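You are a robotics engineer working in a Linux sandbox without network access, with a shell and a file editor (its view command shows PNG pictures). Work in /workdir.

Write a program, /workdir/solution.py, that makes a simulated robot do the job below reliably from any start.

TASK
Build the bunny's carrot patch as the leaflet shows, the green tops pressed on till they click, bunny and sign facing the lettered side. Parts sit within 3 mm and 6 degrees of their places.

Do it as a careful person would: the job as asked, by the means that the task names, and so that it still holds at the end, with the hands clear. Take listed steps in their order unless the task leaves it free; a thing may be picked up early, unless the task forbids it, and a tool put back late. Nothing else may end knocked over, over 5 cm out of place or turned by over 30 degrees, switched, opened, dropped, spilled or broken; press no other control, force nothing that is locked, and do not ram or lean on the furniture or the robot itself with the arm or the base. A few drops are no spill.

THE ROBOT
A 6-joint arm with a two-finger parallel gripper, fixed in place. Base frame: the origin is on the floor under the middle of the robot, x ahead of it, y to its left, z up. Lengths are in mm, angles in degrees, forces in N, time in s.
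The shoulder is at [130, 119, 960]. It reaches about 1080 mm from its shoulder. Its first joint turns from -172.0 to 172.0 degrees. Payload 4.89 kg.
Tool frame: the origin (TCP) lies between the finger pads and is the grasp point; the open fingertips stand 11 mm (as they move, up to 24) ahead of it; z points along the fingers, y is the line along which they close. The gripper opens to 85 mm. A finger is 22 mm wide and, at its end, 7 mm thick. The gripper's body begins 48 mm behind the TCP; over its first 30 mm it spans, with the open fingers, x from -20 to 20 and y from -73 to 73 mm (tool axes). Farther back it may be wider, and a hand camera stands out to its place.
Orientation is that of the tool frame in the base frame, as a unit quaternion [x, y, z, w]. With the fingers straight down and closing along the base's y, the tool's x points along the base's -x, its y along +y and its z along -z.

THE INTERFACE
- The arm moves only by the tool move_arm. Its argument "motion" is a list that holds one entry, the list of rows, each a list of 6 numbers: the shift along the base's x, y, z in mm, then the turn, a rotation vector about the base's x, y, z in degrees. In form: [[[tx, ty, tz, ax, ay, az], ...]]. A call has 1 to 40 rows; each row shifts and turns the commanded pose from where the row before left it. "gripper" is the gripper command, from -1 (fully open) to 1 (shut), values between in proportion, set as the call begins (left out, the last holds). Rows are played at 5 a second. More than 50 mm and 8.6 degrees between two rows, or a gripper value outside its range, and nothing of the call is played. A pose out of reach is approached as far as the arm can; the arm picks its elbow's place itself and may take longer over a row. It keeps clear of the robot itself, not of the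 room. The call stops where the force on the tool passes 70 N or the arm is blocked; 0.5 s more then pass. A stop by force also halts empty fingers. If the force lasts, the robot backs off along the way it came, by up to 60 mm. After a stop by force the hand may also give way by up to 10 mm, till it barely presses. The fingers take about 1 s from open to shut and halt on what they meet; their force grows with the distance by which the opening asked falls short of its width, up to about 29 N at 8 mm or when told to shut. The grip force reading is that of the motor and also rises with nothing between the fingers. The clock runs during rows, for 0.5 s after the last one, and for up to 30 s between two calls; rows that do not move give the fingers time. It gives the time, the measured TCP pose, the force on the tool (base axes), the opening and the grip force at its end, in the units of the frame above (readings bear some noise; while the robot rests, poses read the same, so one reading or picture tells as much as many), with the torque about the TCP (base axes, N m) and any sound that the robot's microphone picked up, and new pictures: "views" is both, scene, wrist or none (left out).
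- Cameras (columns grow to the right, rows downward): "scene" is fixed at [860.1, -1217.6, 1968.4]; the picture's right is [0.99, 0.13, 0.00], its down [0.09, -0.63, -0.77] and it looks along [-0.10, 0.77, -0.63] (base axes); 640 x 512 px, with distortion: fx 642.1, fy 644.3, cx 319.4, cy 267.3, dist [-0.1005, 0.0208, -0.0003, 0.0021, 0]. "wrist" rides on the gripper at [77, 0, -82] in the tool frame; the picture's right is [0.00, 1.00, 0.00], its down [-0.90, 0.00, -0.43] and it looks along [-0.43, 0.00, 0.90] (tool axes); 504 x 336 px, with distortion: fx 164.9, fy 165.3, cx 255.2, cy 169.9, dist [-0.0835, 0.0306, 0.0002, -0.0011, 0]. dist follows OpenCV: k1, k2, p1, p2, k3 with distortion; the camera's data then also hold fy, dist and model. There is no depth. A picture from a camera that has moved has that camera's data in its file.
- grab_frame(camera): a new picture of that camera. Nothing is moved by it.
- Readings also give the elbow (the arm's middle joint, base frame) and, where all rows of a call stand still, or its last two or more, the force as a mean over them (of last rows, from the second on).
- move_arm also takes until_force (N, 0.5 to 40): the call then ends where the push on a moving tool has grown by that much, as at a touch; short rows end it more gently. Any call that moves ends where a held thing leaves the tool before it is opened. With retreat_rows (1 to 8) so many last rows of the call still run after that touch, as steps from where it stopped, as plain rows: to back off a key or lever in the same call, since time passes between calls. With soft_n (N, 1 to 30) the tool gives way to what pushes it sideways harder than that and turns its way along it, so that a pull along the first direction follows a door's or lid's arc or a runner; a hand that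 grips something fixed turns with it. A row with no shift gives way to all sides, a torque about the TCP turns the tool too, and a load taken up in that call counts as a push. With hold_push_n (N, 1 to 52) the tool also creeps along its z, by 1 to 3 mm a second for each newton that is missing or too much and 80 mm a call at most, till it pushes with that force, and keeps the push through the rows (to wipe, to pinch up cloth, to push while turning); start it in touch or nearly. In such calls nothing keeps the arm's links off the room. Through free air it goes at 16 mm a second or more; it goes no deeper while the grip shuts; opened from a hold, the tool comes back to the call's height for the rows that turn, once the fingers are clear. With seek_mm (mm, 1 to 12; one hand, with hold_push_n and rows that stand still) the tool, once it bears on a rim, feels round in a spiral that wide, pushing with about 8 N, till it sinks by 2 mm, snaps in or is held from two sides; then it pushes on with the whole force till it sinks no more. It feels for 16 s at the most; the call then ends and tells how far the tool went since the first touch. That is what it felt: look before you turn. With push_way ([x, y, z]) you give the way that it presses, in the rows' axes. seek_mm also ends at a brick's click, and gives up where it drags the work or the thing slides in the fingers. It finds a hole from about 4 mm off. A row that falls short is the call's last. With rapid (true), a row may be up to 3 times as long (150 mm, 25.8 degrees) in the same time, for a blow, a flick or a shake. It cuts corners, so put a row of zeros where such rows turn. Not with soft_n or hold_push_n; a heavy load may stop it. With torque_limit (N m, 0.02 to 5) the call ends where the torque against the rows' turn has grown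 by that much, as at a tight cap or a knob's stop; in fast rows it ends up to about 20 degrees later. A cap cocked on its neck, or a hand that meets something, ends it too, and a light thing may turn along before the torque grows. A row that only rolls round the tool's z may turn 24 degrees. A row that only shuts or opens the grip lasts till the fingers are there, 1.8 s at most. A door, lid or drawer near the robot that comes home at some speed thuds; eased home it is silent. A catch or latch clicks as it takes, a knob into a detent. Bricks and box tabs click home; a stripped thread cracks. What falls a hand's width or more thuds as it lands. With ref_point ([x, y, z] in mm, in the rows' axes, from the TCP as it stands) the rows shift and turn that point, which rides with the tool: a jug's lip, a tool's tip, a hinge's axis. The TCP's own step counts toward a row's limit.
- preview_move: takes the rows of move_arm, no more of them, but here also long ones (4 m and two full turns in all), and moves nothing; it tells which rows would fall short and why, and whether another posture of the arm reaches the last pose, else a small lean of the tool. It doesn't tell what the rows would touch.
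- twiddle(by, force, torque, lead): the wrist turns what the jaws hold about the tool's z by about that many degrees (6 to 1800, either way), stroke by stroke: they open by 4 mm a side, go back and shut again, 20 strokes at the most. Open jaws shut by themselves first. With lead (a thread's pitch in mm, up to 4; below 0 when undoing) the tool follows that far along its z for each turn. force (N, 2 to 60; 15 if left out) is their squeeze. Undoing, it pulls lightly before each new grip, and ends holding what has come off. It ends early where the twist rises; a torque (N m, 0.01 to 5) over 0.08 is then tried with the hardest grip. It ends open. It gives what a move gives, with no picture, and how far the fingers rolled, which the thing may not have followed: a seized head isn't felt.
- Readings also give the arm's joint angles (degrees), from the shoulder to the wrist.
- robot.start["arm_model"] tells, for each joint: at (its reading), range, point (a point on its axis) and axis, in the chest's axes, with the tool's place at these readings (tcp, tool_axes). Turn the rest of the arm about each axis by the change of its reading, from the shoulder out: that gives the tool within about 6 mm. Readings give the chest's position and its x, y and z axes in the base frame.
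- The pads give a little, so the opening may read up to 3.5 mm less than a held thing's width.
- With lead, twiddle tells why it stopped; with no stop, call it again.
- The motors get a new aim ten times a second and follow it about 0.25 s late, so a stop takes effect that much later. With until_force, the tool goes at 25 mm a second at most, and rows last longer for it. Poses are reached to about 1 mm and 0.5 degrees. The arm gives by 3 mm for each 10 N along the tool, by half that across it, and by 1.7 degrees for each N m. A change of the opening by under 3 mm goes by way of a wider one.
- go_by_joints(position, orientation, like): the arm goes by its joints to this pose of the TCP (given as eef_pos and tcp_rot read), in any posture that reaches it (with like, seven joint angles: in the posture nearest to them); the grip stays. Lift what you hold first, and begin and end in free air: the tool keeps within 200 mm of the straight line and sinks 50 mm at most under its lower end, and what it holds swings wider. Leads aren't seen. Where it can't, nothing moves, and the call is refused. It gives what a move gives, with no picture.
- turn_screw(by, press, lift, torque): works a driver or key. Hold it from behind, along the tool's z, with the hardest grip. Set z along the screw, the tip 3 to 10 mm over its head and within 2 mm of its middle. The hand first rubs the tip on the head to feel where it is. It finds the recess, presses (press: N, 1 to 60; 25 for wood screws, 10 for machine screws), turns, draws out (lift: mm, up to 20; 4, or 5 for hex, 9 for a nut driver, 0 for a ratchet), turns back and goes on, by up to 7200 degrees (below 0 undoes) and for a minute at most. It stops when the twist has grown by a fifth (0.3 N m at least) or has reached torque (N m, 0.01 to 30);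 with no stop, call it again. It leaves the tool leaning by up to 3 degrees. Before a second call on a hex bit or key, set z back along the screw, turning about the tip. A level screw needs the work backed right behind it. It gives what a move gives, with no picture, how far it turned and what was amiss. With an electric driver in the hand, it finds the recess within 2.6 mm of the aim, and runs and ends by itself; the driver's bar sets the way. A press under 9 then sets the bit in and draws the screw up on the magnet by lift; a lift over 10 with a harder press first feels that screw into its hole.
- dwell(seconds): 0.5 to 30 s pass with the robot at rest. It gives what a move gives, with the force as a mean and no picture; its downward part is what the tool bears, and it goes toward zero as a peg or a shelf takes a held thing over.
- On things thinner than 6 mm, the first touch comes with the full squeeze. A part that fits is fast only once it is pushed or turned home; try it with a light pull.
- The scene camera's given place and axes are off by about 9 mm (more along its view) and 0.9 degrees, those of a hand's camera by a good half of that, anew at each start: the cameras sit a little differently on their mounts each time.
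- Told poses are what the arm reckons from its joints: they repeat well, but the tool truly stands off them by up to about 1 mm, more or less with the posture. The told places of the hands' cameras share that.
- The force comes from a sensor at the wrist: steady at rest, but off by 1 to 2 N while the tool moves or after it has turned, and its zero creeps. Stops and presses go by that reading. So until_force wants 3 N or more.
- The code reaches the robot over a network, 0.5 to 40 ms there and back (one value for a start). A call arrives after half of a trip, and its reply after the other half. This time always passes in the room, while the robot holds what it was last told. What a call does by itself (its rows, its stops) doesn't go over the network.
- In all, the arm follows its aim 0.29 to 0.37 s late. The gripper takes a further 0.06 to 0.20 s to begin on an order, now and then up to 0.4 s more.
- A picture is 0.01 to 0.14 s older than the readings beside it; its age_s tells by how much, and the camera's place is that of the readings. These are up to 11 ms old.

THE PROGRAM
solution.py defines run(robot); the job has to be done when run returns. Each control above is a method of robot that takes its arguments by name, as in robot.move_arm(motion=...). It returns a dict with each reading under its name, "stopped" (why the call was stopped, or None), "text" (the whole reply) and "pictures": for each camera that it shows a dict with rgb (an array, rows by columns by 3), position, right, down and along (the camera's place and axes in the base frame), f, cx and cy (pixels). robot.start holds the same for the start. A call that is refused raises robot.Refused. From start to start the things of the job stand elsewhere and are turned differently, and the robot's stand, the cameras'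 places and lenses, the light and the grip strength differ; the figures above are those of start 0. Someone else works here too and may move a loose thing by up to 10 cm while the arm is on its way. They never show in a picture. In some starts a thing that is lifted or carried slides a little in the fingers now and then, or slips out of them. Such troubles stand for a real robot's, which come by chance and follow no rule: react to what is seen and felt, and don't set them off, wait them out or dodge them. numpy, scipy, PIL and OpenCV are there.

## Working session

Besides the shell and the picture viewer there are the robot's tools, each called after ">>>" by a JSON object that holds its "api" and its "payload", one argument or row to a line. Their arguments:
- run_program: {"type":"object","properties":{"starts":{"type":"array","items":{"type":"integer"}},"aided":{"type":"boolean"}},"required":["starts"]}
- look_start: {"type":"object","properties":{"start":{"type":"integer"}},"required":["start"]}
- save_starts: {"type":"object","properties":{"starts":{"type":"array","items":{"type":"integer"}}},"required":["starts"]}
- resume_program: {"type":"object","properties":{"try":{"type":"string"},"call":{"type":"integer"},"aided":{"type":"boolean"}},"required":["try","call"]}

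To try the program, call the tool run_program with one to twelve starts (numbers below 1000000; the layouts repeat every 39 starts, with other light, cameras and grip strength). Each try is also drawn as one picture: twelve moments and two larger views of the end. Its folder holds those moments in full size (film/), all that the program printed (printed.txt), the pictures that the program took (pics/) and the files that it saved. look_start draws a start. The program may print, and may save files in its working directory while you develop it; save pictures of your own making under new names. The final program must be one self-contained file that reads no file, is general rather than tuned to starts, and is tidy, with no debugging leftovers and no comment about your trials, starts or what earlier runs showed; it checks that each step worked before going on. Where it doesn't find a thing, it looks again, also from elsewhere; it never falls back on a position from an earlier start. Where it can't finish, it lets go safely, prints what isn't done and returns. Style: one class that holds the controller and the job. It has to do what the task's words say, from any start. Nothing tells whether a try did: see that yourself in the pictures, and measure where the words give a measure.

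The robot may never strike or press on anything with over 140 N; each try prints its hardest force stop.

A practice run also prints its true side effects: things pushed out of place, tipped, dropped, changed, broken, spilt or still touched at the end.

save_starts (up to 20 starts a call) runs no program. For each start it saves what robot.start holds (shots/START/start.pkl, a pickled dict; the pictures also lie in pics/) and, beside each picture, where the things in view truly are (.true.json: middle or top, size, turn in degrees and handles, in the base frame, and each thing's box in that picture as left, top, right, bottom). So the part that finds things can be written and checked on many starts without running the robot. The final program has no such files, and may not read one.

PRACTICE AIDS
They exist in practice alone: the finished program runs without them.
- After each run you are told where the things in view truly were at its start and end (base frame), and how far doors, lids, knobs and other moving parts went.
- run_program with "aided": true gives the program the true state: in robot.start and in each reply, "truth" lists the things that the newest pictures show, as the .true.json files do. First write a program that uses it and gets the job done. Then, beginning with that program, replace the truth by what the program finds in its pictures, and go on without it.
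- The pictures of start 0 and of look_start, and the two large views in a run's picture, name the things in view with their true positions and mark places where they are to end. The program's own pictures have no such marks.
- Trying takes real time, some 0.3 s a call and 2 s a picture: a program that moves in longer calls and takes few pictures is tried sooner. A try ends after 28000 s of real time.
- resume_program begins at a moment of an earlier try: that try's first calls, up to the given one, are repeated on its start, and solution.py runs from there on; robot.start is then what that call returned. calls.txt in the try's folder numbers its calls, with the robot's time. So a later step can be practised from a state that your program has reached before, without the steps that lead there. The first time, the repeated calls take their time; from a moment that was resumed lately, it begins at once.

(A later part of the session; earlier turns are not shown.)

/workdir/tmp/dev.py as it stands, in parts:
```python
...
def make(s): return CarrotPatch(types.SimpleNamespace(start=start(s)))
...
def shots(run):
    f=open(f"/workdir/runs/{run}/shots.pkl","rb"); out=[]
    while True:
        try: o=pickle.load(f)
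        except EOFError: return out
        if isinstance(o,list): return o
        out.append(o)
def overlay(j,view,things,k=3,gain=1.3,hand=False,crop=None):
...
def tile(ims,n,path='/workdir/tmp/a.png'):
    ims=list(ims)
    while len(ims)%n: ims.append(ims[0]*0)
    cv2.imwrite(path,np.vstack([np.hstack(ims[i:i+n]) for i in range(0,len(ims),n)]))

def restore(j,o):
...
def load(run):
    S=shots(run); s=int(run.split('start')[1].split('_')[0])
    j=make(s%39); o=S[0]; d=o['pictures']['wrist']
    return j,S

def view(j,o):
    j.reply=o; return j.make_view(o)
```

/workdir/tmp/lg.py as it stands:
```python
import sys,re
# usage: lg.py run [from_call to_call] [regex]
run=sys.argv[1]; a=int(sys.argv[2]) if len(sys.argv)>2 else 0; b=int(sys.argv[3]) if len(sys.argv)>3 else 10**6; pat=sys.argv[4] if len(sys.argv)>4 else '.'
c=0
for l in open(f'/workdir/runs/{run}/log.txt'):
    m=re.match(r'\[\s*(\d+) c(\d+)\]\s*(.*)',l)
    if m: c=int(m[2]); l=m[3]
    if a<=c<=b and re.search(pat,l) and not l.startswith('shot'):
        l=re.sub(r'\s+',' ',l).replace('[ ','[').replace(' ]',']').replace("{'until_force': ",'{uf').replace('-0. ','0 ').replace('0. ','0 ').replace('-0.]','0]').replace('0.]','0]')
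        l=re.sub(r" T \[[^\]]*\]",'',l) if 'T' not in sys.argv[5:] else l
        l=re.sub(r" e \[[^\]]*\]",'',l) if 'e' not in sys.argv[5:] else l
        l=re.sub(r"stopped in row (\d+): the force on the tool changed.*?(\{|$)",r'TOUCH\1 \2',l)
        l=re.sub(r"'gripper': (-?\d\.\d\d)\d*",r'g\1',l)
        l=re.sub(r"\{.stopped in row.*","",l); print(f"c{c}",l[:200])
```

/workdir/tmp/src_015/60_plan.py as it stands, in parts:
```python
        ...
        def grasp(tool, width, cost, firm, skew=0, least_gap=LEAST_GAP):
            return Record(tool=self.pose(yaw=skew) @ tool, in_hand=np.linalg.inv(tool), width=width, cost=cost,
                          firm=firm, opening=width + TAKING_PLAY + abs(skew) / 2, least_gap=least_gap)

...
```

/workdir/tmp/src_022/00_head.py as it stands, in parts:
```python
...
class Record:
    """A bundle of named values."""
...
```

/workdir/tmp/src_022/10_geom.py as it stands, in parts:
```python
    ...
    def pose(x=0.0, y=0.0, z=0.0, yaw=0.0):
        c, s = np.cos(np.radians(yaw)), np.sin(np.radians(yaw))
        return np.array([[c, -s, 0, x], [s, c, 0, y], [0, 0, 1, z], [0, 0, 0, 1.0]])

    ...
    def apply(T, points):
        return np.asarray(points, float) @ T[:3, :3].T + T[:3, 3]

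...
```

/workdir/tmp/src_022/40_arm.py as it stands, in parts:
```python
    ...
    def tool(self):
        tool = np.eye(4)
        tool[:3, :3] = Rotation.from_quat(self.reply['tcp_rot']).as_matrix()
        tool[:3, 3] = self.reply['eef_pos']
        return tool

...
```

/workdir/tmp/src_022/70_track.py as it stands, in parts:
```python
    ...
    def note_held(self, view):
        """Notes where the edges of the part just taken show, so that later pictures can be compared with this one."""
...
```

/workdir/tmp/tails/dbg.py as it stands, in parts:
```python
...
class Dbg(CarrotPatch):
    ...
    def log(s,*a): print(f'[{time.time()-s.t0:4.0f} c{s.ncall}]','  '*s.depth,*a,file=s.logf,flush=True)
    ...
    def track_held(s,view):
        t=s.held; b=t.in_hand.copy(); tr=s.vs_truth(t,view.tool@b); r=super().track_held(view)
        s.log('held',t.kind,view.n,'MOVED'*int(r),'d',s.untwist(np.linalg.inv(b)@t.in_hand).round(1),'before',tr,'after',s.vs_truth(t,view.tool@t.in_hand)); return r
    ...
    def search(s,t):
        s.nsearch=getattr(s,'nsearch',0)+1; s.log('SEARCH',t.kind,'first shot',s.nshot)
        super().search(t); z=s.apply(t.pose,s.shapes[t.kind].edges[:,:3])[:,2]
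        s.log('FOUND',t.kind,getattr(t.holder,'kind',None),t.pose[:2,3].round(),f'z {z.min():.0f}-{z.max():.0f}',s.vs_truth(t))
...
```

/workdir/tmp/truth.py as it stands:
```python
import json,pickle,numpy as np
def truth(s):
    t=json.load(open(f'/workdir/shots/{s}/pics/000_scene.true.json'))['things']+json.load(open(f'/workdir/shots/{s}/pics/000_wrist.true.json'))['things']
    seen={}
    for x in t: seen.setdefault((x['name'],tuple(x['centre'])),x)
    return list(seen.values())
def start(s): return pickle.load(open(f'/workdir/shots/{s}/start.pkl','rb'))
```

>>> {"api": "run_program", "payload": {
  "starts": [41,44,47,49,53,57,64,70,75,179],
  "aided": true
}}

```text
start 41: the program ran to its end; ended at 797 s after 369 calls; force stops 0; side effects: none; picture: runs/022_start41/film.png
truly, at the start (base frame, mm): garden bed middle [495.0, -385.0, 783.0], turned -76.0 degrees; short picket fence middle [403.0, -75.0, 772.0], turned -110.0 degrees; short picket fence middle [450.0, -93.0, 772.0], turned -110.0 degrees; long picket fence middle [497.0, -110.0, 772.0], turned -110.0 degrees; long picket fence middle [544.0, -127.0, 772.0], turned -110.0 degrees; wooden carrot middle [348.0, -513.0, 781.0], turned -61.0 degrees; wooden carrot middle [557.0, -802.0, 781.0], turned 79.0 degrees; wooden carrot middle [759.0, -655.0, 781.0], turned 151.0 degrees; wooden bunny middle [641.0, -475.0, 805.0], turned 63.0 degrees; carrot sign middle [581.0, -580.0, 811.0], turned -90.0 degrees; carrot top middle [441.0, -564.0, 787.0], turned -90.0 degrees; carrot top middle [441.0, -626.0, 787.0], turned -90.0 degrees; carrot top middle [441.0, -688.0, 787.0], turned -90.0 degrees; fence holder middle [473.0, -101.0, 750.0], turned -110.0 degrees
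truly, at the end (base frame, mm): garden bed middle [495.0, -385.0, 783.0], turned -76.0 degrees; short picket fence middle [470.0, -288.0, 796.0], turned 14.0 degrees; short picket fence middle [519.0, -482.0, 796.0], turned 14.0 degrees; long picket fence middle [559.0, -369.0, 796.0], turned -76.0 degrees; long picket fence middle [431.0, -402.0, 796.0], turned -76.0 degrees; wooden carrot middle [459.0, -343.0, 789.0], turned 28.0 degrees; wooden carrot middle [483.0, -441.0, 789.0], turned 152.0 degrees; wooden carrot middle [471.0, -391.0, 789.0], turned -149.0 degrees; wooden bunny middle [531.0, -420.0, 813.0], turned -76.0 degrees; carrot sign middle [509.0, -338.0, 813.0], turned -76.0 degrees; carrot top middle [471.0, -392.0, 845.0], turned -73.0 degrees; carrot top middle [484.0, -441.0, 845.0], turned -22.0 degrees; carrot top middle [459.0, -344.0, 845.0], turned -39.0 degrees; fence holder middle [473.0, -101.0, 750.0], turned -110.0 degrees; parts holder middle [510.0, -625.0, 756.0], turned -90.0 degrees; leaflet middle [783.0, -371.0, 873.0], turned -91.0 degrees
2++2++22++2+

start 44: the program ran to its end; ended at 843 s after 372 calls; force stops 0; side effects: none; picture: runs/022_start44/film.png
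truly, at the start (base frame, mm): garden bed middle [487.0, -377.0, 783.0], turned -2.0 degrees; short picket fence middle [331.0, -64.0, 772.0], turned -75.0 degrees; short picket fence middle [380.0, -52.0, 772.0], turned -75.0 degrees; long picket fence middle [428.0, -39.0, 772.0], turned -75.0 degrees; long picket fence middle [476.0, -27.0, 772.0], turned -75.0 degrees; wooden carrot middle [715.0, -588.0, 781.0], turned -148.0 degrees; wooden carrot middle [312.0, -393.0, 781.0], turned -105.0 degrees; wooden carrot middle [316.0, -595.0, 781.0], turned -160.0 degrees; wooden bunny middle [692.0, -677.0, 805.0], turned 104.0 degrees; carrot sign middle [499.0, -564.0, 811.0], turned -85.0 degrees; carrot top middle [358.0, -561.0, 787.0], turned -85.0 degrees; carrot top middle [363.0, -622.0, 787.0], turned -85.0 degrees; carrot top middle [369.0, -684.0, 787.0], turned -85.0 degrees
truly, at the end (base frame, mm): garden bed middle [487.0, -377.0, 783.0], turned -2.0 degrees; short picket fence middle [587.0, -381.0, 796.0], turned -93.0 degrees; short picket fence middle [387.0, -372.0, 796.0], turned -92.0 degrees; long picket fence middle [490.0, -311.0, 796.0], turned -2.0 degrees; long picket fence middle [485.0, -443.0, 796.0], turned -3.0 degrees; wooden carrot middle [536.0, -403.0, 789.0], turned -46.0 degrees; wooden carrot middle [436.0, -398.0, 789.0], turned -122.0 degrees; wooden carrot middle [485.0, -401.0, 789.0], turned -28.0 degrees; wooden bunny middle [530.0, -353.0, 813.0], turned -3.0 degrees; carrot sign middle [446.0, -350.0, 813.0], turned -2.0 degrees; carrot top middle [485.0, -402.0, 845.0], turned -92.0 degrees; carrot top middle [435.0, -399.0, 845.0], turned -146.0 degrees; carrot top middle [535.0, -403.0, 845.0], turned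 143.0 degrees; leaflet middle [731.0, -281.0, 873.0], turned -89.0 degrees; parts holder middle [433.0, -615.0, 756.0], turned -85.0 degrees
+++2++23++2+

start 47: the program ran to its end; ended at 783 s after 349 calls; force stops 0; side effects: none; picture: runs/022_start47/film.png
truly, at the start (base frame, mm): garden bed middle [647.0, -322.0, 783.0], turned -107.0 degrees; short picket fence middle [508.0, -3.0, 772.0], turned -113.0 degrees; short picket fence middle [554.0, -23.0, 772.0], turned -113.0 degrees; long picket fence middle [600.0, -43.0, 772.0], turned -113.0 degrees; long picket fence middle [645.0, -62.0, 772.0], turned -113.0 degrees; wooden carrot middle [465.0, -354.0, 781.0], turned 126.0 degrees; wooden carrot middle [456.0, -712.0, 781.0], turned 93.0 degrees; wooden carrot middle [529.0, -529.0, 781.0], turned 179.0 degrees; wooden bunny middle [703.0, -485.0, 805.0], turned 157.0 degrees; carrot sign middle [699.0, -585.0, 811.0], turned -88.0 degrees; carrot top middle [559.0, -573.0, 787.0], turned -88.0 degrees; carrot top middle [561.0, -635.0, 787.0], turned -88.0 degrees; carrot top middle [563.0, -697.0, 787.0], turned -88.0 degrees
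truly, at the end (base frame, mm): garden bed middle [647.0, -322.0, 783.0], turned -107.0 degrees; short picket fence middle [677.0, -226.0, 796.0], turned 163.0 degrees; short picket fence middle [617.0, -417.0, 796.0], turned 163.0 degrees; long picket fence middle [710.0, -341.0, 796.0], turned 73.0 degrees; long picket fence middle [584.0, -302.0, 796.0], turned -108.0 degrees; wooden carrot middle [608.0, -363.0, 789.0], turned -146.0 degrees; wooden carrot middle [623.0, -315.0, 789.0], turned -165.0 degrees; wooden carrot middle [639.0, -266.0, 789.0], turned -138.0 degrees; wooden bunny middle [659.0, -370.0, 813.0], turned -107.0 degrees; carrot sign middle [681.0, -289.0, 813.0], turned -107.0 degrees; carrot top middle [608.0, -362.0, 845.0], turned 110.0 degrees; carrot top middle [638.0, -266.0, 845.0], turned -179.0 degrees; carrot top middle [624.0, -316.0, 845.0], turned -53.0 degrees; fence holder middle [577.0, -33.0, 750.0], turned -113.0 degrees; leaflet middle [874.0, -330.0, 873.0], turned -90.0 degrees
++23++++++22

start 49: the program ran to its end; ended at 1156 s after 499 calls; force stops 0; side effects: none; picture: runs/022_start49/film.png
truly, at the start (base frame, mm): garden bed middle [537.0, -419.0, 783.0], turned -90.0 degrees; short picket fence middle [523.0, -166.0, 772.0], turned -52.0 degrees; short picket fence middle [563.0, -135.0, 772.0], turned -52.0 degrees; long picket fence middle [602.0, -105.0, 772.0], turned -52.0 degrees; long picket fence middle [642.0, -74.0, 772.0], turned -52.0 degrees; wooden carrot middle [712.0, -516.0, 781.0], turned -9.0 degrees; wooden carrot middle [662.0, -539.0, 781.0], turned -36.0 degrees; wooden carrot middle [453.0, -661.0, 781.0], turned -37.0 degrees; wooden bunny middle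 [868.0, -629.0, 805.0], turned 17.0 degrees; carrot sign middle [676.0, -635.0, 811.0], turned -90.0 degrees; carrot top middle [536.0, -618.0, 787.0], turned -90.0 degrees; carrot top middle [536.0, -680.0, 787.0], turned -90.0 degrees; carrot top middle [536.0, -742.0, 787.0], turned -90.0 degrees; fence holder middle [583.0, -120.0, 750.0], turned -52.0 degrees
truly, at the end (base frame, mm): garden bed middle [537.0, -419.0, 783.0], turned -90.0 degrees; short picket fence middle [537.0, -320.0, 796.0], turned 0.0 degrees; short picket fence middle [537.0, -520.0, 796.0], turned 0.0 degrees; long picket fence middle [603.0, -420.0, 796.0], turned -90.0 degrees; long picket fence middle [471.0, -422.0, 823.0], turned -90.0 degrees; wooden carrot middle [512.0, -370.0, 789.0], turned 36.0 degrees; wooden carrot middle [513.0, -470.0, 789.0], turned 70.0 degrees; wooden carrot middle [514.0, -419.0, 789.0], turned -67.0 degrees; wooden bunny middle [919.0, -551.0, 750.0], turned -36.0 degrees; carrot sign middle [564.0, -378.0, 813.0], turned -91.0 degrees; carrot top middle [513.0, -371.0, 845.0], turned -54.0 degrees; carrot top middle [513.0, -471.0, 845.0], turned -71.0 degrees; carrot top middle [514.0, -420.0, 845.0], turned -54.0 degrees; fence holder middle [583.0, -120.0, 750.0], turned -52.0 degrees; leaflet middle [871.0, -343.0, 873.0], turned -90.0 degrees
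++23-2++++2+

start 53: the program ran to its end; ended at 1110 s after 501 calls; force stops 0; side effects: none; picture: runs/022_start53/film.png
truly, at the start (base frame, mm): garden bed middle [506.0, -441.0, 783.0], turned -67.0 degrees; short picket fence middle [443.0, -159.0, 772.0], turned -60.0 degrees; short picket fence middle [487.0, -134.0, 772.0], turned -60.0 degrees; long picket fence middle [530.0, -109.0, 772.0], turned -60.0 degrees; long picket fence middle [573.0, -84.0, 772.0], turned -60.0 degrees; wooden carrot middle [395.0, -615.0, 781.0], turned -95.0 degrees; wooden carrot middle [344.0, -799.0, 781.0], turned -17.0 degrees; wooden carrot middle [517.0, -612.0, 781.0], turned -87.0 degrees; wooden bunny middle [625.0, -811.0, 805.0], turned 91.0 degrees; carrot sign middle [583.0, -716.0, 811.0], turned -92.0 degrees; carrot top middle [444.0, -695.0, 787.0], turned -92.0 degrees; carrot top middle [442.0, -757.0, 787.0], turned -92.0 degrees; carrot top middle [440.0, -819.0, 787.0], turned -92.0 degrees
truly, at the end (base frame, mm): garden bed middle [506.0, -441.0, 783.0], turned -67.0 degrees; short picket fence middle [466.0, -349.0, 796.0], turned 23.0 degrees; short picket fence middle [545.0, -533.0, 796.0], turned 23.0 degrees; long picket fence middle [566.0, -415.0, 796.0], turned -67.0 degrees; long picket fence middle [445.0, -467.0, 796.0], turned -67.0 degrees; wooden carrot middle [463.0, -404.0, 789.0], turned 3.0 degrees; wooden carrot middle [503.0, -496.0, 789.0], turned -34.0 degrees; wooden carrot middle [484.0, -449.0, 789.0], turned -139.0 degrees; wooden bunny middle [546.0, -469.0, 813.0], turned -66.0 degrees; carrot sign middle [516.0, -390.0, 813.0], turned -67.0 degrees; carrot top middle [502.0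, -496.0, 845.0], turned -138.0 degrees; carrot top middle [464.0, -404.0, 845.0], turned -29.0 degrees; carrot top middle [483.0, -449.0, 845.0], turned 131.0 degrees; fence holder middle [508.0, -121.0, 750.0], turned -60.0 degrees; leaflet middle [754.0, -495.0, 873.0], turned -93.0 degrees
+++34+++++23

start 57: the program ran to its end; ended at 973 s after 421 calls; force stops 0; side effects: none; picture: runs/022_start57/film.png
truly, at the start (base frame, mm): garden bed middle [505.0, -306.0, 783.0], turned -87.0 degrees; short picket fence middle [392.0, 25.0, 772.0], turned -119.0 degrees; short picket fence middle [435.0, 1.0, 772.0], turned -119.0 degrees; long picket fence middle [479.0, -24.0, 772.0], turned -119.0 degrees; long picket fence middle [523.0, -48.0, 772.0], turned -119.0 degrees; wooden carrot middle [628.0, -191.0, 781.0], turned -61.0 degrees; wooden carrot middle [634.0, -530.0, 781.0], turned -161.0 degrees; wooden carrot middle [563.0, -733.0, 781.0], turned 148.0 degrees; wooden bunny middle [376.0, -367.0, 805.0], turned 67.0 degrees; carrot sign middle [546.0, -526.0, 811.0], turned -91.0 degrees; carrot top middle [406.0, -508.0, 787.0], turned -91.0 degrees; carrot top middle [405.0, -570.0, 787.0], turned -91.0 degrees; carrot top middle [404.0, -632.0, 787.0], turned -91.0 degrees; parts holder middle [475.0, -570.0, 756.0], turned -91.0 degrees; fence holder middle [457.0, -12.0, 750.0], turned -119.0 degrees; leaflet middle [785.0, -295.0, 873.0], turned -90.0 degrees
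truly, at the end (base frame, mm): garden bed middle [505.0, -306.0, 783.0], turned -87.0 degrees; short picket fence middle [499.0, -206.0, 796.0], turned -177.0 degrees; short picket fence middle [510.0, -405.0, 796.0], turned -177.0 degrees; long picket fence middle [571.0, -303.0, 796.0], turned 93.0 degrees; long picket fence middle [439.0, -309.0, 796.0], turned -87.0 degrees; wooden carrot middle [483.0, -357.0, 789.0], turned -145.0 degrees; wooden carrot middle [480.0, -307.0, 789.0], turned 143.0 degrees; wooden carrot middle [477.0, -257.0, 789.0], turned -149.0 degrees; wooden bunny middle [533.0, -346.0, 813.0], turned -86.0 degrees; carrot sign middle [527.0, -262.0, 813.0], turned -87.0 degrees; carrot top middle [482.0, -357.0, 845.0], turned -141.0 degrees; carrot top middle [478.0, -256.0, 845.0], turned 40.0 degrees; carrot top middle [481.0, -308.0, 845.0], turned -51.0 degrees; fence holder middle [457.0, -12.0, 750.0], turned -119.0 degrees; leaflet middle [787.0, -295.0, 873.0], turned -91.0 degrees; parts holder middle [475.0, -570.0, 756.0], turned -91.0 degrees
+++2+2+3+222

start 64: the program ran to its end; ended at 1095 s after 448 calls; force stops 0; side effects: none; picture: runs/022_start64/film.png
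truly, at the start (base frame, mm): garden bed middle [495.0, -455.0, 783.0], turned -106.0 degrees; short picket fence middle [357.0, -97.0, 772.0], turned -111.0 degrees; short picket fence middle [404.0, -114.0, 772.0], turned -111.0 degrees; long picket fence middle [451.0, -132.0, 772.0], turned -111.0 degrees; long picket fence middle [497.0, -150.0, 772.0], turned -111.0 degrees; wooden carrot middle [314.0, -626.0, 781.0], turned 95.0 degrees; wooden carrot middle [291.0, -460.0, 781.0], turned -73.0 degrees; wooden carrot middle [376.0, -857.0, 781.0], turned -56.0 degrees; wooden bunny middle [695.0, -783.0, 805.0], turned 50.0 degrees; carrot sign middle [550.0, -661.0, 811.0], turned -91.0 degrees; carrot top middle [411.0, -642.0, 787.0], turned -91.0 degrees; carrot top middle [409.0, -704.0, 787.0], turned -91.0 degrees; carrot top middle [408.0, -766.0, 787.0], turned -91.0 degrees; fence holder middle [427.0, -123.0, 750.0], turned -111.0 degrees
truly, at the end (base frame, mm): garden bed middle [495.0, -455.0, 783.0], turned -106.0 degrees; short picket fence middle [468.0, -551.0, 796.0], turned -16.0 degrees; short picket fence middle [522.0, -359.0, 796.0], turned -16.0 degrees; long picket fence middle [559.0, -473.0, 796.0], turned -106.0 degrees; long picket fence middle [432.0, -437.0, 796.0], turned -106.0 degrees; wooden carrot middle [472.0, -449.0, 789.0], turned 16.0 degrees; wooden carrot middle [485.0, -400.0, 789.0], turned -14.0 degrees; wooden carrot middle [459.0, -497.0, 789.0], turned 87.0 degrees; wooden bunny middle [509.0, -503.0, 813.0], turned -106.0 degrees; carrot sign middle [532.0, -421.0, 813.0], turned -105.0 degrees; carrot top middle [411.0, -642.0, 787.0], turned -91.0 degrees; carrot top middle [472.0, -450.0, 845.0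], turned -51.0 degrees; carrot top middle [543.0, -453.0, 779.0], turned -177.0 degrees; parts holder middle [479.0, -704.0, 756.0], turned -91.0 degrees; leaflet middle [730.0, -441.0, 873.0], turned -90.0 degrees; fence holder middle [427.0, -123.0, 750.0], turned -111.0 degrees
++2+522++--+

start 70: the program ran to its end; ended at 1095 s after 449 calls; force stops 0; side effects: patch top on the floor; picture: runs/022_start70/film.png
truly, at the start (base frame, mm): garden bed middle [560.0, -219.0, 783.0], turned -176.0 degrees; short picket fence middle [566.0, 30.0, 772.0], turned -91.0 degrees; short picket fence middle [616.0, 29.0, 772.0], turned -91.0 degrees; long picket fence middle [666.0, 28.0, 772.0], turned -91.0 degrees; long picket fence middle [716.0, 27.0, 772.0], turned -91.0 degrees; wooden carrot middle [497.0, -348.0, 781.0], turned 57.0 degrees; wooden carrot middle [595.0, -356.0, 781.0], turned 116.0 degrees; wooden carrot middle [685.0, -743.0, 781.0], turned -67.0 degrees; wooden bunny middle [526.0, -410.0, 805.0], turned -104.0 degrees; carrot sign middle [698.0, -516.0, 811.0], turned -94.0 degrees; carrot top middle [559.0, -490.0, 787.0], turned -94.0 degrees; carrot top middle [555.0, -552.0, 787.0], turned -94.0 degrees; carrot top middle [550.0, -614.0, 787.0], turned -94.0 degrees
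truly, at the end (base frame, mm): garden bed middle [560.0, -219.0, 783.0], turned -176.0 degrees; short picket fence middle [660.0, -211.0, 796.0], turned -86.0 degrees; short picket fence middle [461.0, -226.0, 796.0], turned -86.0 degrees; long picket fence middle [564.0, -285.0, 796.0], turned 5.0 degrees; long picket fence middle [555.0, -153.0, 796.0], turned 4.0 degrees; wooden carrot middle [608.0, -192.0, 789.0], turned 32.0 degrees; wooden carrot middle [558.0, -195.0, 789.0], turned 60.0 degrees; wooden carrot middle [508.0, -198.0, 789.0], turned 161.0 degrees; wooden bunny middle [520.0, -247.0, 813.0], turned -176.0 degrees; carrot sign middle [603.0, -241.0, 813.0], turned -176.0 degrees; carrot top middle [557.0, -195.0, 845.0], turned -122.0 degrees; carrot top middle [609.0, -191.0, 845.0], turned 40.0 degrees; fence holder middle [641.0, 29.0, 750.0], turned -91.0 degrees; leaflet middle [865.0, -208.0, 873.0], turned -93.0 degrees
++++++2+2+-2

start 75: the program ran to its end; ended at 1303 s after 547 calls; force stops 0; side effects: none; picture: runs/022_start75/film.png
truly, at the start (base frame, mm): garden bed middle [584.0, -420.0, 783.0], turned 93.0 degrees; short picket fence middle [550.0, -105.0, 772.0], turned -85.0 degrees; short picket fence middle [599.0, -100.0, 772.0], turned -85.0 degrees; long picket fence middle [649.0, -95.0, 772.0], turned -85.0 degrees; long picket fence middle [699.0, -91.0, 772.0], turned -85.0 degrees; wooden carrot middle [820.0, -677.0, 781.0], turned 113.0 degrees; wooden carrot middle [729.0, -420.0, 781.0], turned -93.0 degrees; wooden carrot middle [494.0, -572.0, 781.0], turned 87.0 degrees; wooden bunny middle [522.0, -805.0, 805.0], turned -173.0 degrees; carrot sign middle [711.0,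 -630.0, 811.0], turned -91.0 degrees; carrot top middle [571.0, -612.0, 787.0], turned -91.0 degrees; carrot top middle [571.0, -674.0, 787.0], turned -91.0 degrees; carrot top middle [570.0, -736.0, 787.0], turned -91.0 degrees; fence holder middle [624.0, -98.0, 750.0], turned -85.0 degrees
truly, at the end (base frame, mm): garden bed middle [583.0, -420.0, 783.0], turned 93.0 degrees; short picket fence middle [578.0, -320.0, 796.0], turned 3.0 degrees; short picket fence middle [589.0, -520.0, 796.0], turned 3.0 degrees; long picket fence middle [518.0, -424.0, 796.0], turned -86.0 degrees; long picket fence middle [649.0, -416.0, 796.0], turned -87.0 degrees; wooden carrot middle [604.0, -369.0, 789.0], turned 42.0 degrees; wooden carrot middle [610.0, -468.0, 789.0], turned -20.0 degrees; wooden carrot middle [607.0, -419.0, 789.0], turned -151.0 degrees; wooden bunny middle [555.0, -379.0, 813.0], turned 93.0 degrees; carrot sign middle [560.0, -463.0, 813.0], turned 93.0 degrees; carrot top middle [610.0, -469.0, 845.0], turned -50.0 degrees; carrot top middle [608.0, -420.0, 845.0], turned -32.0 degrees; carrot top middle [605.0, -369.0, 845.0], turned 22.0 degrees; leaflet middle [885.0, -395.0, 873.0], turned -90.0 degrees; fence holder middle [624.0, -98.0, 750.0], turned -85.0 degrees; parts holder middle [641.0, -674.0, 756.0], turned -91.0 degrees
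+24++22++++4

start 179: the program ran to its end; ended at 1486 s after 591 calls; force stops 0; side effects: none; picture: runs/022_start179/film.png
truly, at the start (base frame, mm): garden bed middle [561.0, -410.0, 783.0], turned -169.0 degrees; short picket fence middle [526.0, -182.0, 772.0], turned -74.0 degrees; short picket fence middle [574.0, -168.0, 772.0], turned -74.0 degrees; long picket fence middle [622.0, -154.0, 772.0], turned -74.0 degrees; long picket fence middle [670.0, -140.0, 772.0], turned -74.0 degrees; wooden carrot middle [715.0, -710.0, 781.0], turned 59.0 degrees; wooden carrot middle [414.0, -726.0, 781.0], turned -40.0 degrees; wooden carrot middle [485.0, -564.0, 781.0], turned -46.0 degrees; wooden bunny middle [739.0, -775.0, 747.0], turned -56.0 degrees; carrot sign middle [631.0, -680.0, 811.0], turned -90.0 degrees; carrot top middle [491.0, -664.0, 787.0], turned -90.0 degrees; carrot top middle [491.0, -726.0, 787.0], turned -90.0 degrees; carrot top middle [491.0, -788.0, 787.0], turned -90.0 degrees; fence holder middle [598.0, -161.0, 750.0], turned -74.0 degrees
truly, at the end (base frame, mm): garden bed middle [561.0, -410.0, 783.0], turned -169.0 degrees; short picket fence middle [660.0, -391.0, 796.0], turned -79.0 degrees; short picket fence middle [463.0, -428.0, 796.0], turned -79.0 degrees; long picket fence middle [573.0, -475.0, 796.0], turned 11.0 degrees; long picket fence middle [548.0, -345.0, 796.0], turned 11.0 degrees; wooden carrot middle [556.0, -386.0, 789.0], turned 70.0 degrees; wooden carrot middle [508.0, -395.0, 789.0], turned 166.0 degrees; wooden carrot middle [605.0, -376.0, 789.0], turned -65.0 degrees; wooden bunny middle [526.0, -443.0, 813.0], turned -169.0 degrees; carrot sign middle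 [608.0, -428.0, 813.0], turned -169.0 degrees; carrot top middle [605.0, -377.0, 845.0], turned -79.0 degrees; carrot top middle [555.0, -385.0, 845.0], turned 175.0 degrees; carrot top middle [508.0, -396.0, 845.0], turned -79.0 degrees; leaflet middle [836.0, -453.0, 873.0], turned -90.0 degrees; fence holder middle [597.0, -161.0, 750.0], turned -74.0 degrees
2+++52+32+12
```

```bash
cd /workdir; tail -n 60 runs/022_start49/log.txt | grep -n "install" | tail -2; python3 tmp/lg.py 022_start49 478 500 'move|DROP|TROUBLE|held|FOUND|>|plan|hfit|fit|lower' | cut -c1-220
```

```text
c478 > set_down
c479 move t1125 20 -> [471.5, -347.9, 948.6] err [0.4 -0.4 -0.4 -0.3 0.2 0] F [-0.9, -0.1, -0.4] w 5.9 43.6 {'hardest press of base, trunk or arm so far': '40 N'}
c480 hfit 0.40 0.54
c480 held long fence 192 MOVED d [-22.8 0 -18.8 0 24.8 0] before vs [-0.6 -1.5 2.6] yaw -0.0 tilt 0.3/2 after vs [-0.7 10.3 -18.7] yaw -0.1 tilt 24.5/2
c480 fit bed [192] sup 0.79 0.79 amt 396 d [0.5 0.1 0.1 0 0 0] vs [0.1 -0.6 -0.4] yaw -0.0 tilt 0.0/0
c481 move t1131 9 -> [471.4, -347.3, 941.3] err [0.2 -0.6 0.2 0.2 -0.1 0.1] F [-1.7, 1.0, -1.0] w 5.9 43.0 {'hardest press of base, trunk or arm so far': '40 N'}
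c482 hfit 0.50 0.76
c482 held long fence 193 MOVED d [-0.9 0.5 -10.6 0.2 3.4 0.3] before vs [0.5 1.9 -22.3] yaw 0.0 tilt 0.2/22 after vs [0.9 1.3 -33.] yaw 0.4 tilt 3.6/22
c482 fit bed [193] sup 0.77 0.76 amt 512 d [-0.1 0.5 0.3 0 0 0.1] vs [0.6 -0.5 0] yaw 0.1 tilt 0.0/0
c483 move t1133 4 -> [472.1, -344.8, 947.5] err [0.5 -0.1 0.2 -0.2 0.1 0.4] F [-1.9, 0.8, -1.6] w 5.9 43.9 {'hardest press of base, trunk or arm so far': '40 N'}
c484 hfit 0.70 0.68
c484 held long fence 194 d [0 0 0.1 0 0 0] before vs [0.7 -0.7 -32.9] yaw 0.5 tilt 0.2/26 after vs [0.7 -0.7 -32.9] yaw 0.5 tilt 0.2/26
c484 fit bed [194] sup 0.86 0.86 amt 454 d [-0.5 -0.1 0.2 0 0 0] vs [0.5 0 0.2] yaw 0.1 tilt 0.0/0
c485 move t1136 5 {uf8} -> [471.9, -344.8, 891.6] err [0.5 -0.6 -0.2 -0.1 0.2 0.3] F [0.1, 0.0, -0.3] w 5.9 43.7 {'hardest press of base, trunk or arm so far': '40 N'}
c486 hfit 0.69 0.63
c486 held long fence 195 d [0.1 0 0 0 -0.1 0] before vs [0.4 -0.7 -32.8] yaw 0.4 tilt 0.3/26 after vs [0.3 -0.7 -32.7] yaw 0.4 tilt 0.3/26
c486 fit bed [195] sup 0.70 0.69 amt 636 d [0.3 -0.4 -0.2 0 0 -0.1] vs [0.1 -0.3 0] yaw 0.0 tilt 0.0/0
c487 move t1138 2 -> [471.9, -344.7, 878.8] err [0.8 -0.2 0 -0.3 0.2 0.3] F [-0.4, 0.3, -0.5] w 5.9 43.4 {'hardest press of base, trunk or arm so far': '40 N'}
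c488 move t1140 8 {uf4} -> [471.8, -344.8, 866.8] err [0.7 -0.3 0 -0.3 0.2 0.4] F [0.7, 0.0, -0.1] w 5.9 42.9 {'hardest press of base, trunk or arm so far': '40 N'}
c489 move t1142 9 {uf4} -> [471.8, -345.5, 846.6] err [0.7 -1. 8.8 -0.3 0.2 -0.1] F [-0.3, -0.4, 0.0] w 5.9 43.4 TOUCH8 {'hardest press of base, trunk or arm so far': '40 N'}
c489 lower long fence [0 0] short 20 True 28.8
c490 move t1144 6 -> [471.1, -345.3, 891.8] err [0 -0.8 0 -0.3 0.2 -0.1] F [-0.2, -0.3, -0.4] w 5.9 43.7 {'hardest press of base, trunk or arm so far': '40 N'}
c491 hfit 0.68 0.61
c491 held long fence 196 d [-0.1 0 -0.3 0 0.2 0] before vs [-0.1 -1.2 -32.5] yaw -0.1 tilt 0.3/26 after vs [-0.1 -1.2 -32.8] yaw -0.1 tilt 0.2/26
c491 fit bed [196] sup 0.68 0.67 amt 638 d [0.2 0.2 0 0 0 0.1] vs [0.3 -0.6 -0.1] yaw 0.1 tilt 0.0/0
c492 move t1145 2 -> [471.3, -345.1, 878.8] err [0.1 -0.3 0 -0.1 0.2 -0.2] F [-0.8, 0.3, -0.6] w 5.9 43.7 {'hardest press of base, trunk or arm so far': '40 N'}
c493 move t1148 8 {uf4} -> [471.1, -345.3, 866.8] err [-0.1 -0.5 0 -0.1 0.2 -0.2] F [0.8, -0.5, -0.1] w 5.9 43.4 {'hardest press of base, trunk or arm so far': '40 N'}
c494 move t1150 9 {uf4} -> [471.0, -345.2, 838.2] err [-0.2 -0.4 0.4 -0.1 0.2 -0.2] F [-0.6, -0.2, 0.5] w 5.9 43.9 {'hardest press of base, trunk or arm so far': '40 N'}
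c494 lower long fence [0 0] short 20 False 20.4
c494 > release
c495 move t1151 1 {g0.67} -> [471.0, -345.2, 838.2] err [-0.2 -0.4 0.4 -0.1 0.2 -0.2] F [-0.8, -0.1, 0.5] w 14.1 0.1 {'hardest press of base, trunk or arm so far': '40 N'}
c496 move t1153 6 -> [472.1, -315.6, 868.0] err [0.7 -0.2 0.2 -0.1 0.2 -0.2] F [-0.5, -0.6, -0.2] w 14.1 0.1 {'hardest press of base, trunk or arm so far': '40 N'}
c497 > check_seated long fence
c497 fit bed [197] sup 0.79 0.79 amt 531 d [0 0.3 0 0 0 0.1] vs [0.6 -0.6 -0.1] yaw 0.1 tilt 0.0/0
c497 fit long fence [197] sup 0.67 0.48 amt 119 d [0 -0.6 0 0 0 -0.2] vs [0 2.3 -27.] yaw -0.1 tilt 0.0/18
c497 > withdraw
c498 move t1156 9 -> [471.1, -315.5, 983.6] err [-0.3 -0.1 0.5 -0.1 0.2 -0.2] F [-0.1, 0.7, -0.2] w 14.1 0.1 {'hardest press of base, trunk or arm so far': '40 N'}
```

```bash
cd /workdir; grep -l "hardest press" runs/0*/log.txt; grep -m1 -B6 "hardest press" runs/022_start49/log.txt | cut -c1-230; cat > tmp/t56.py <<'EOF'
from dev import *
j,S=load('022_start49'); ims=[]
for n,m in ((191,192),(192,192),(192,193),(193,194),(196,196),(197,197)):
    restore(j,S[m]); v=view(j,S[n]); v.rgb=255*(v.rgb/255)**0.7
    t=j.held or [t for t in j.things if t.kind=='long fence' and j.apply(np.linalg.inv(j.bed.pose),t.pose[:3,3])[1]<0][0]
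    ims.append(overlay(j,v,[t],k=3,gain=1,crop=(630,640)))
tile(ims,3)
EOF
python3 tmp/t56.py
```

```text
runs/022_start49/log.txt
[ 749 c236]        watch carrot 0.00 0
[ 749 c236]        watch carrot 0.00 0
[ 749 c236]        watch bunny 0.81 102
[ 750 c237]        move t526 6  -> [782.3, -614.8, 786.2] err [-0.1  0.1 -0.2  0.2 -0.1  0. ] F [1.1, -0.8, 0.4] T [0.04, 0.14, 0.18] w 34.8 0.0  
[ 751 c238]        shot 97
[ 751 c238]        fit bunny [97] sup 0.69 0.70 amt 150 d [0.  0.  0.3 0.  0.  0. ] vs [ 0.1 -0.  -2.4] yaw 179.6 tilt 90.0/89
[ 754 c239]        move t529 11 {'until_force': 6} -> [816.3, -603.7, 773.2] err [ 1.3 -1.7 10.3 -0.6 -0.5  0.1] F [-0.4, -0.4, 0.0] T [0.01, -0.03, 0.01] w 34.8 0.0  {'the forearm leant on something, up to 40 N': '', 'hardest pre
```

View /workdir/tmp/a.png

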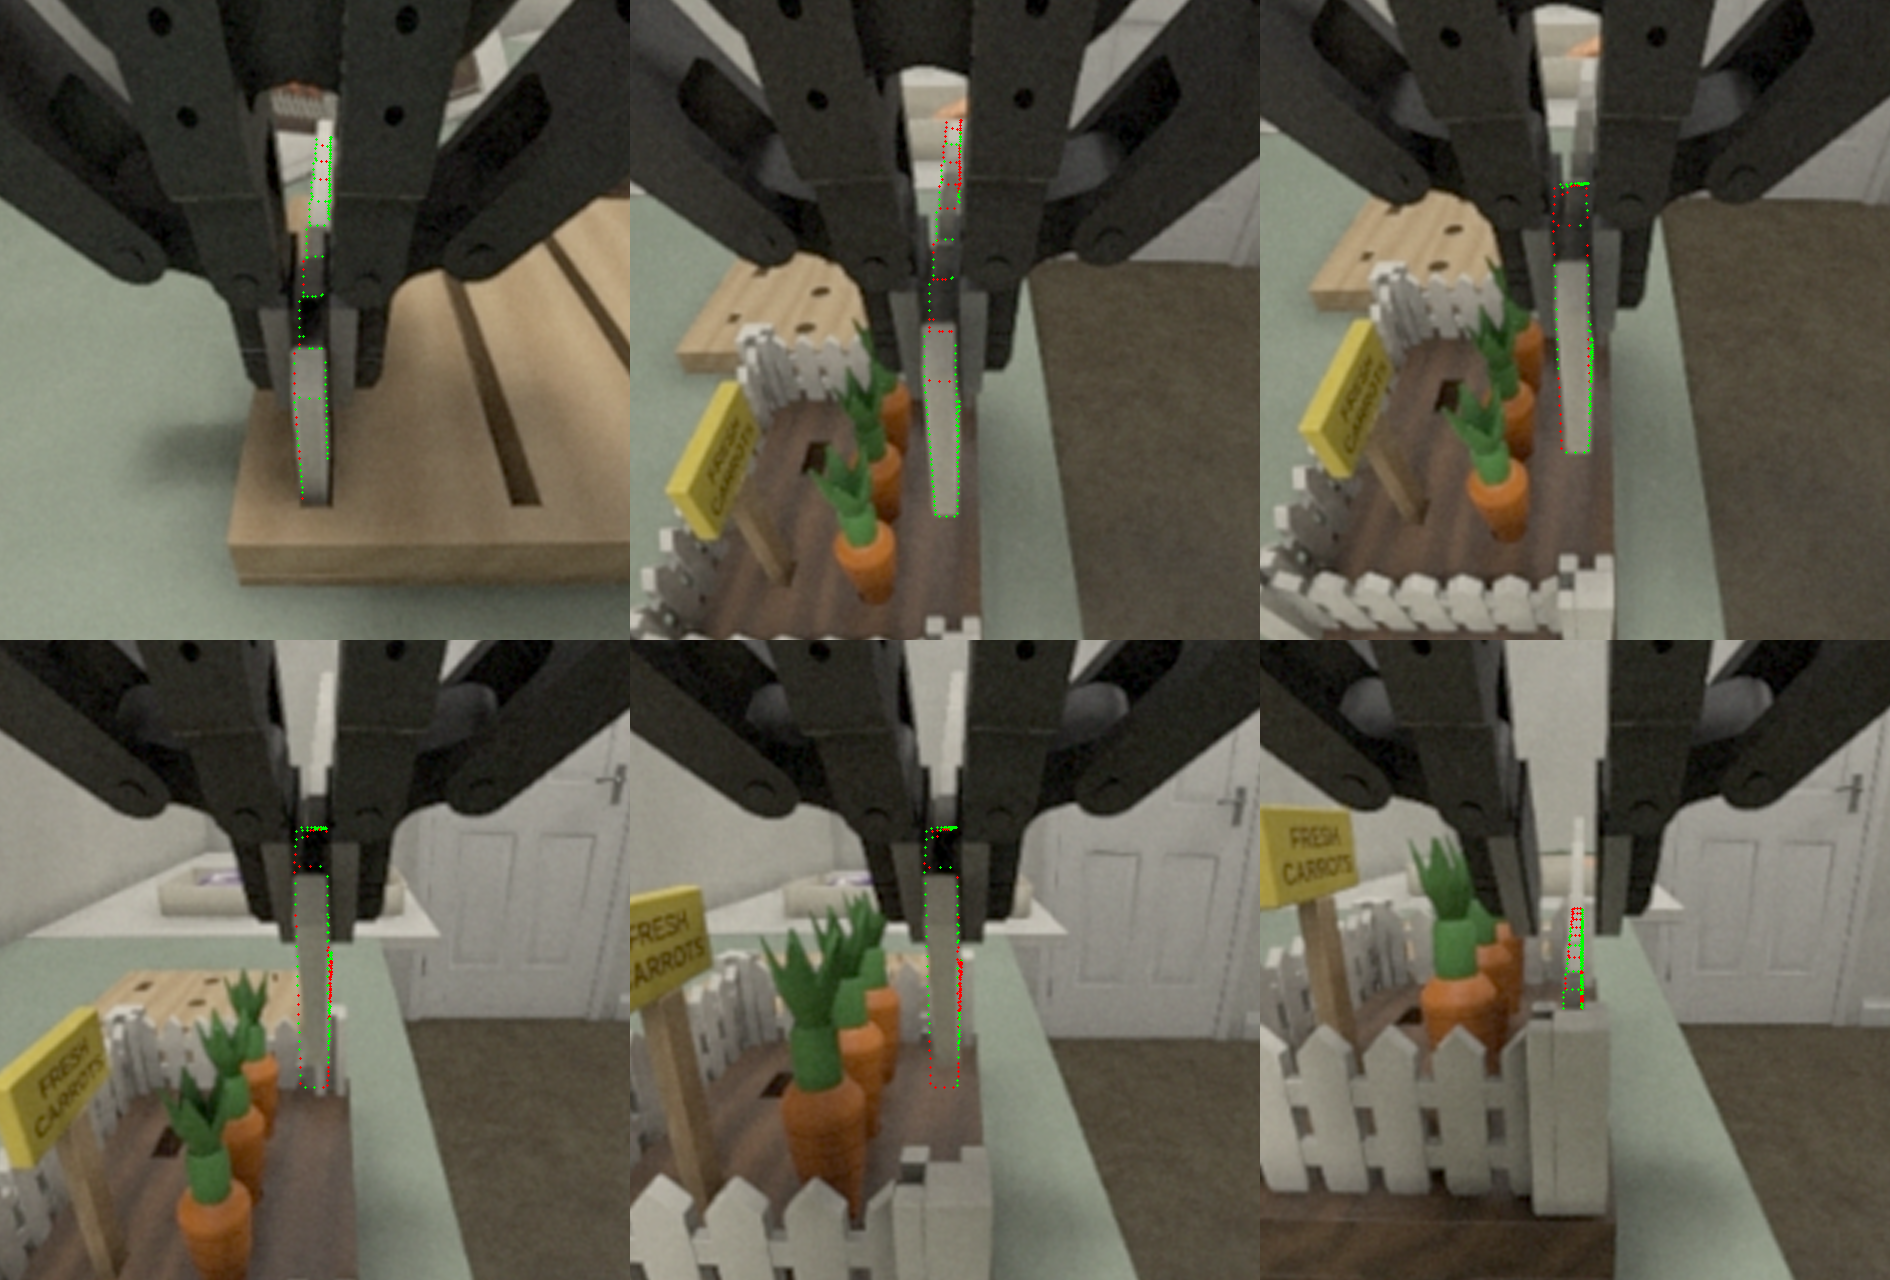

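```bash
cd /workdir; cat > tmp/t57.py <<'EOF'
import re,glob,numpy as np
N={}
ev=[]
for f in sorted(glob.glob('/workdir/runs/01[6-8]_*/log.txt')+glob.glob('/workdir/runs/02*/log.txt')):
    last=''; grasp=''; first=False
    for l in open(f):
        if 'hfit' in l: last=' '.join(l.split('hfit')[1].split())
        if '> take' in l: first=True
        m=re.search(r'held (\w+(?: fence)?) (\d+) (MOVED)? ?d \[(.*?)\] before vs \[(.*?)\] yaw \S+ tilt ([\d.]+)/(\d+) after vs \[(.*?)\] yaw \S+ tilt ([\d.]+)/(\d+)',l)
        if m:
            a=lambda s:np.array(s.replace('-',' -').split(),float)
            d,b,c=a(m[4]),a(m[5]),a(m[8]); eb,ea=np.linalg.norm(b),np.linalg.norm(c); tb,ta=abs(float(m[6])-int(m[7])),abs(float(m[9])-int(m[10]))
            N[m[1]]=N.get(m[1],0)+first
            if first and (eb>6 or ea>5 or tb>5 or ta>4): print(f.split('/')[-2],m[1],m[2],'sup',last,f'before {eb:.0f}mm {tb:.0f}d after {ea:.0f}mm {ta:.0f}d','BAD'*int(ea>5 or ta>4))
            first=False
print(N)
EOF
python3 tmp/t57.py
```

```text
016_start102 carrot 48 sup 0.33 0.56 before 3mm 6d after 0mm 0d 
016_start13 short fence 32 sup 0.16 0.42 before 19mm 1d after 1mm 1d 
016_start13 bunny 54 sup 0.33 0.71 before 5mm 7d after 2mm 0d 
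016_start13 long fence 100 sup 0.30 0.51 before 21mm 1d after 2mm 0d 
016_start20 carrot 61 sup 0.28 0.73 before 3mm 6d after 1mm 0d 
017_start1 long fence 380 sup 0.56 0.66 before 9mm 179d after 6mm 179d BAD
017_start11 sign 95 sup 0.40 0.71 before 6mm 1d after 1mm 1d 
017_start4 carrot 132 sup 0.20 0.56 before 4mm 1d after 5mm 0d BAD
017_start4 top 176 sup 0.24 0.39 before 6mm 6d after 3mm 2d 
018_start18 long fence 16 sup 0.35 0.80 before 6mm 0d after 1mm 0d 
018_start35 short fence 22 sup 0.31 0.77 before 12mm 0d after 1mm 1d 
018_start35 short fence 29 sup 0.45 0.66 before 14mm 1d after 2mm 1d 
020_start13 top 175 sup 0.27 0.39 before 10mm 9d after 1mm 2d 
020_start140 top 284 sup 0.30 0.36 before 2mm 2d after 1mm 7d BAD
020_start33 short fence 32 sup 0.27 0.36 before 24mm 0d after 2mm 1d 
020_start33 short fence 39 sup 0.31 0.82 before 7mm 0d after 1mm 0d 
021_start40 bunny 42 sup 0.41 0.54 before 0mm 0d after 6mm 3d BAD
021_start45 long fence 96 sup 0.50 0.48 before 1mm 0d after 41mm 30d BAD
021_start45 long fence 106 sup 0.52 0.50 before 1mm 0d after 41mm 30d BAD
021_start48 short fence 27 sup 0.21 0.50 before 23mm 1d after 1mm 0d 
021_start48 top 95 sup 0.27 0.43 before 10mm 6d after 4mm 2d 
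021_start48 long fence 102 sup 0.41 0.38 before 4mm 2d after 36mm 28d BAD
021_start52 long fence 16 sup 0.24 0.66 before 11mm 0d after 1mm 0d 
021_start52 bunny 53 sup 0.34 0.47 before 7mm 4d after 0mm 0d 
022_start179 bunny 112 sup 0.55 0.66 before 8mm 1d after 2mm 0d 
022_start44 long fence 16 sup 0.21 0.80 before 6mm 0d after 0mm 0d 
022_start49 long fence 192 sup 0.40 0.54 before 3mm 2d after 21mm 22d BAD
022_start64 bunny 85 sup 0.17 0.67 before 10mm 9d after 1mm 0d 
022_start70 short fence 22 sup 0.25 0.65 before 7mm 0d after 1mm 0d 
022_start70 long fence 178 sup 0.19 0.47 before 19mm 7d after 1mm 1d 
022_start75 short fence 32 sup 0.19 0.45 before 20mm 1d after 1mm 0d 
022_start75 short fence 58 sup 0.31 0.54 before 3mm 0d after 4mm 6d BAD
022_start75 sign 92 sup 0.22 0.66 before 12mm 0d after 21mm 6d BAD
{'long fence': 135, 'short fence': 131, 'sign': 68, 'bunny': 68, 'carrot': 203, 'top': 169}
```

```bash
cd /workdir; cat > tmp/t58.py <<'EOF'
from dev import *
import re,os
os.makedirs('/workdir/tmp/held',exist_ok=True); n=0
for f in sorted(glob.glob('/workdir/runs/01[4-8]_*/log.txt')+glob.glob('/workdir/runs/02*/log.txt')):
    run=f.split('/')[-2]; want=[]; first=False; last=1
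    for l in open(f):
        if 'hfit' in l:
            try: last=min(float(x) for x in l.split('hfit')[1].split())
            except ValueError: last=1
        if '> take' in l: first=True
        m=re.search(r'held (\w+(?: fence)?) (\d+) (MOVED)? ?d ',l)
        if m:
            if first and (last<0.6 or m[3]): want.append(int(m[2]))
            first=False
    if not want: continue
    F=open(f'/workdir/runs/{run}/shots.pkl','rb'); k=0; prev=None
    while k<=max(want):
        try: o=pickle.load(F)
        except Exception: break
        o['pictures'].pop('scene',None)
        if k in want and prev is not None:
            pickle.dump((run,k,prev,o),open(f'/workdir/tmp/held/{n:03d}.pkl','wb')); n+=1
        prev=o; k+=1
print(n)
EOF
python3 tmp/t58.py; du -sh tmp/held; cat > tmp/t59.py <<'EOF'
from dev import *
import time
KIND={'wooden carrot':'carrot','wooden bunny':'bunny','carrot top':'top','carrot sign':'sign','short picket fence':'short fence','long picket fence':'long fence'}
J=make(0)
def case(n):
    run,k,prev,o=pickle.load(open(f'/workdir/tmp/held/{n:03d}.pkl','rb'))
    j=J; j.random=np.random.default_rng(0); restore(j,prev); v0=view(j,prev)
    if j.held is None or not hasattr(j.held.grasp,'firm'): return None
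    t0=j.held.in_hand; restore(j,o); v=view(j,o); t=j.held
    if t is None: return None
    t.in_hand=t0; j.note_held(v0)
    return j,t,v,o,run,k,v0
def err(j,t,v,o):
    P=v.tool@t.in_hand; c=j.apply(P,(0,0,j.shapes[t.kind].high[2]/2)); X=[x for x in o['truth'] if KIND.get(x['name'])==t.kind]
    if not X: return None
    x=min(X,key=lambda x:np.linalg.norm(np.array(x['centre'])-c))
    return np.linalg.norm(c-x['centre']),abs(np.degrees(np.arccos(np.clip(P[2,2],-1,1)))-x['tilt'])
if __name__=='__main__':
    N=len(glob.glob('/workdir/tmp/held/*')); bad=tot=0; t0=time.time()
    for n in (map(int,sys.argv[3:]) if len(sys.argv)>3 else range(int(sys.argv[1]),N,int(sys.argv[2]))):
        c=case(n)
        if c is None: continue
        j,t,v,o,run,k,v0=c; b=err(j,t,v,o)
        if b is None or b[0]>40 or b[1]>40: continue
        j.track_held(v); a=err(j,t,v,o); tot+=1
        if a[0]>4 or a[1]>3.5: bad+=1; print(n,run,k,t.kind,f'x{t.grasp.tool[0,3]:.0f} before {b[0]:.0f}mm {b[1]:.0f}d after {a[0]:.0f}mm {a[1]:.0f}d',flush=True)
    print('bad',bad,'of',tot,f'{time.time()-t0:.0f}s')
EOF
export OMP_NUM_THREADS=1 OPENBLAS_NUM_THREADS=1; (timeout 400 python3 tmp/t59.py 0 2 > tmp/h0.txt 2>&1 & sleep 3; timeout 400 python3 tmp/t59.py 1 2 > tmp/h1.txt 2>&1; wait); cat tmp/h0.txt tmp/h1.txt
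```

```text
208
286M	tmp/held
Traceback (most recent call last):
  File "/workdir/tmp/t59.py", line 21, in <module>
    c=case(n)
  File "/workdir/tmp/t59.py", line 7, in case
    j=J; j.random=np.random.default_rng(0); restore(j,prev); v0=view(j,prev)
                                            ~~~~~~~^^^^^^^^
  File "/workdir/tmp/dev.py", line 52, in restore
    if isinstance(t.grasp,dict): t.grasp=Record(**t.grasp)
                  ^^^^^^^
AttributeError: 'Record' object has no attribute 'grasp'
Traceback (most recent call last):
  File "/workdir/tmp/t59.py", line 21, in <module>
    c=case(n)
  File "/workdir/tmp/t59.py", line 7, in case
    j=J; j.random=np.random.default_rng(0); restore(j,prev); v0=view(j,prev)
                                            ~~~~~~~^^^^^^^^
  File "/workdir/tmp/dev.py", line 52, in restore
    if isinstance(t.grasp,dict): t.grasp=Record(**t.grasp)
                  ^^^^^^^
AttributeError: 'Record' object has no attribute 'grasp'
```

```bash
cd /workdir; python3 - <<'EOF'
import pickle
o=pickle.load(open('/workdir/tmp/held/000.pkl','rb'))
print(o[0],o[1],[ {k:(type(v).__name__) for k,v in t.items()} for t in o[3]['state']['things'] if t['in_hand'] is not None])
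EOF
sed -i "s/        pass$/        t.grasp=getattr(t,'grasp',None)/" tmp/dev.py
python3 - <<'EOF'
s=open('/workdir/tmp/t59.py').read()
s=s.replace("    if j.held is None or not hasattr(j.held.grasp,'firm'): return None\n","    if j.held is None: return None\n")
s=s.replace("    t.in_hand=t0;","    if not hasattr(t.grasp,'firm'): t.grasp=Record(firm=o['width']<15 and t.kind!='top',tool=np.linalg.inv(t0))\n    t.in_hand=t0;")
s=s.replace("X=[x for x in o['truth']","X=[x for x in o.get('truth',[])")
open('/workdir/tmp/t59.py','w').write(s)
EOF
cat > tmp/held.sh <<'EOF'
export OMP_NUM_THREADS=1 OPENBLAS_NUM_THREADS=1; cd /workdir; (timeout 550 python3 tmp/t59.py 0 2 > tmp/h0.txt 2>&1 & sleep 3; timeout 550 python3 tmp/t59.py 1 2 > tmp/h1.txt 2>&1; wait); cat tmp/h0.txt tmp/h1.txt | sort -n
EOF
bash tmp/held.sh
```

```text
014_start13 28 [{'kind': 'str', 'pose': 'ndarray', 'holder': 'NoneType', 'depth': 'float', 'in_hand': 'ndarray', 'noted': 'ndarray', 'width': 'float', 'lost': 'bool', 'front_known': 'bool', 'done': 'bool'}]
bad 4 of 102 64s
bad 6 of 101 63s
62 017_start4 176 top x2 before 6mm 6d after 2mm 4d
109 020_start140 284 top x17 before 2mm 2d after 2mm 5d
141 021_start40 42 bunny x5 before 0mm 0d after 12mm 23d
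151 021_start45 106 long fence x-72 before 1mm 0d after 41mm 30d
157 021_start48 95 top x0 before 10mm 6d after 4mm 2d
158 021_start48 102 long fence x-72 before 4mm 2d after 36mm 28d
165 021_start52 86 carrot x-3 before 3mm 4d after 1mm 4d
171 022_start179 112 bunny x0 before 8mm 1d after 8mm 0d
198 022_start75 58 short fence x-6 before 3mm 0d after 2mm 6d
200 022_start75 92 sign x-2 before 12mm 0d after 16mm 20d
```

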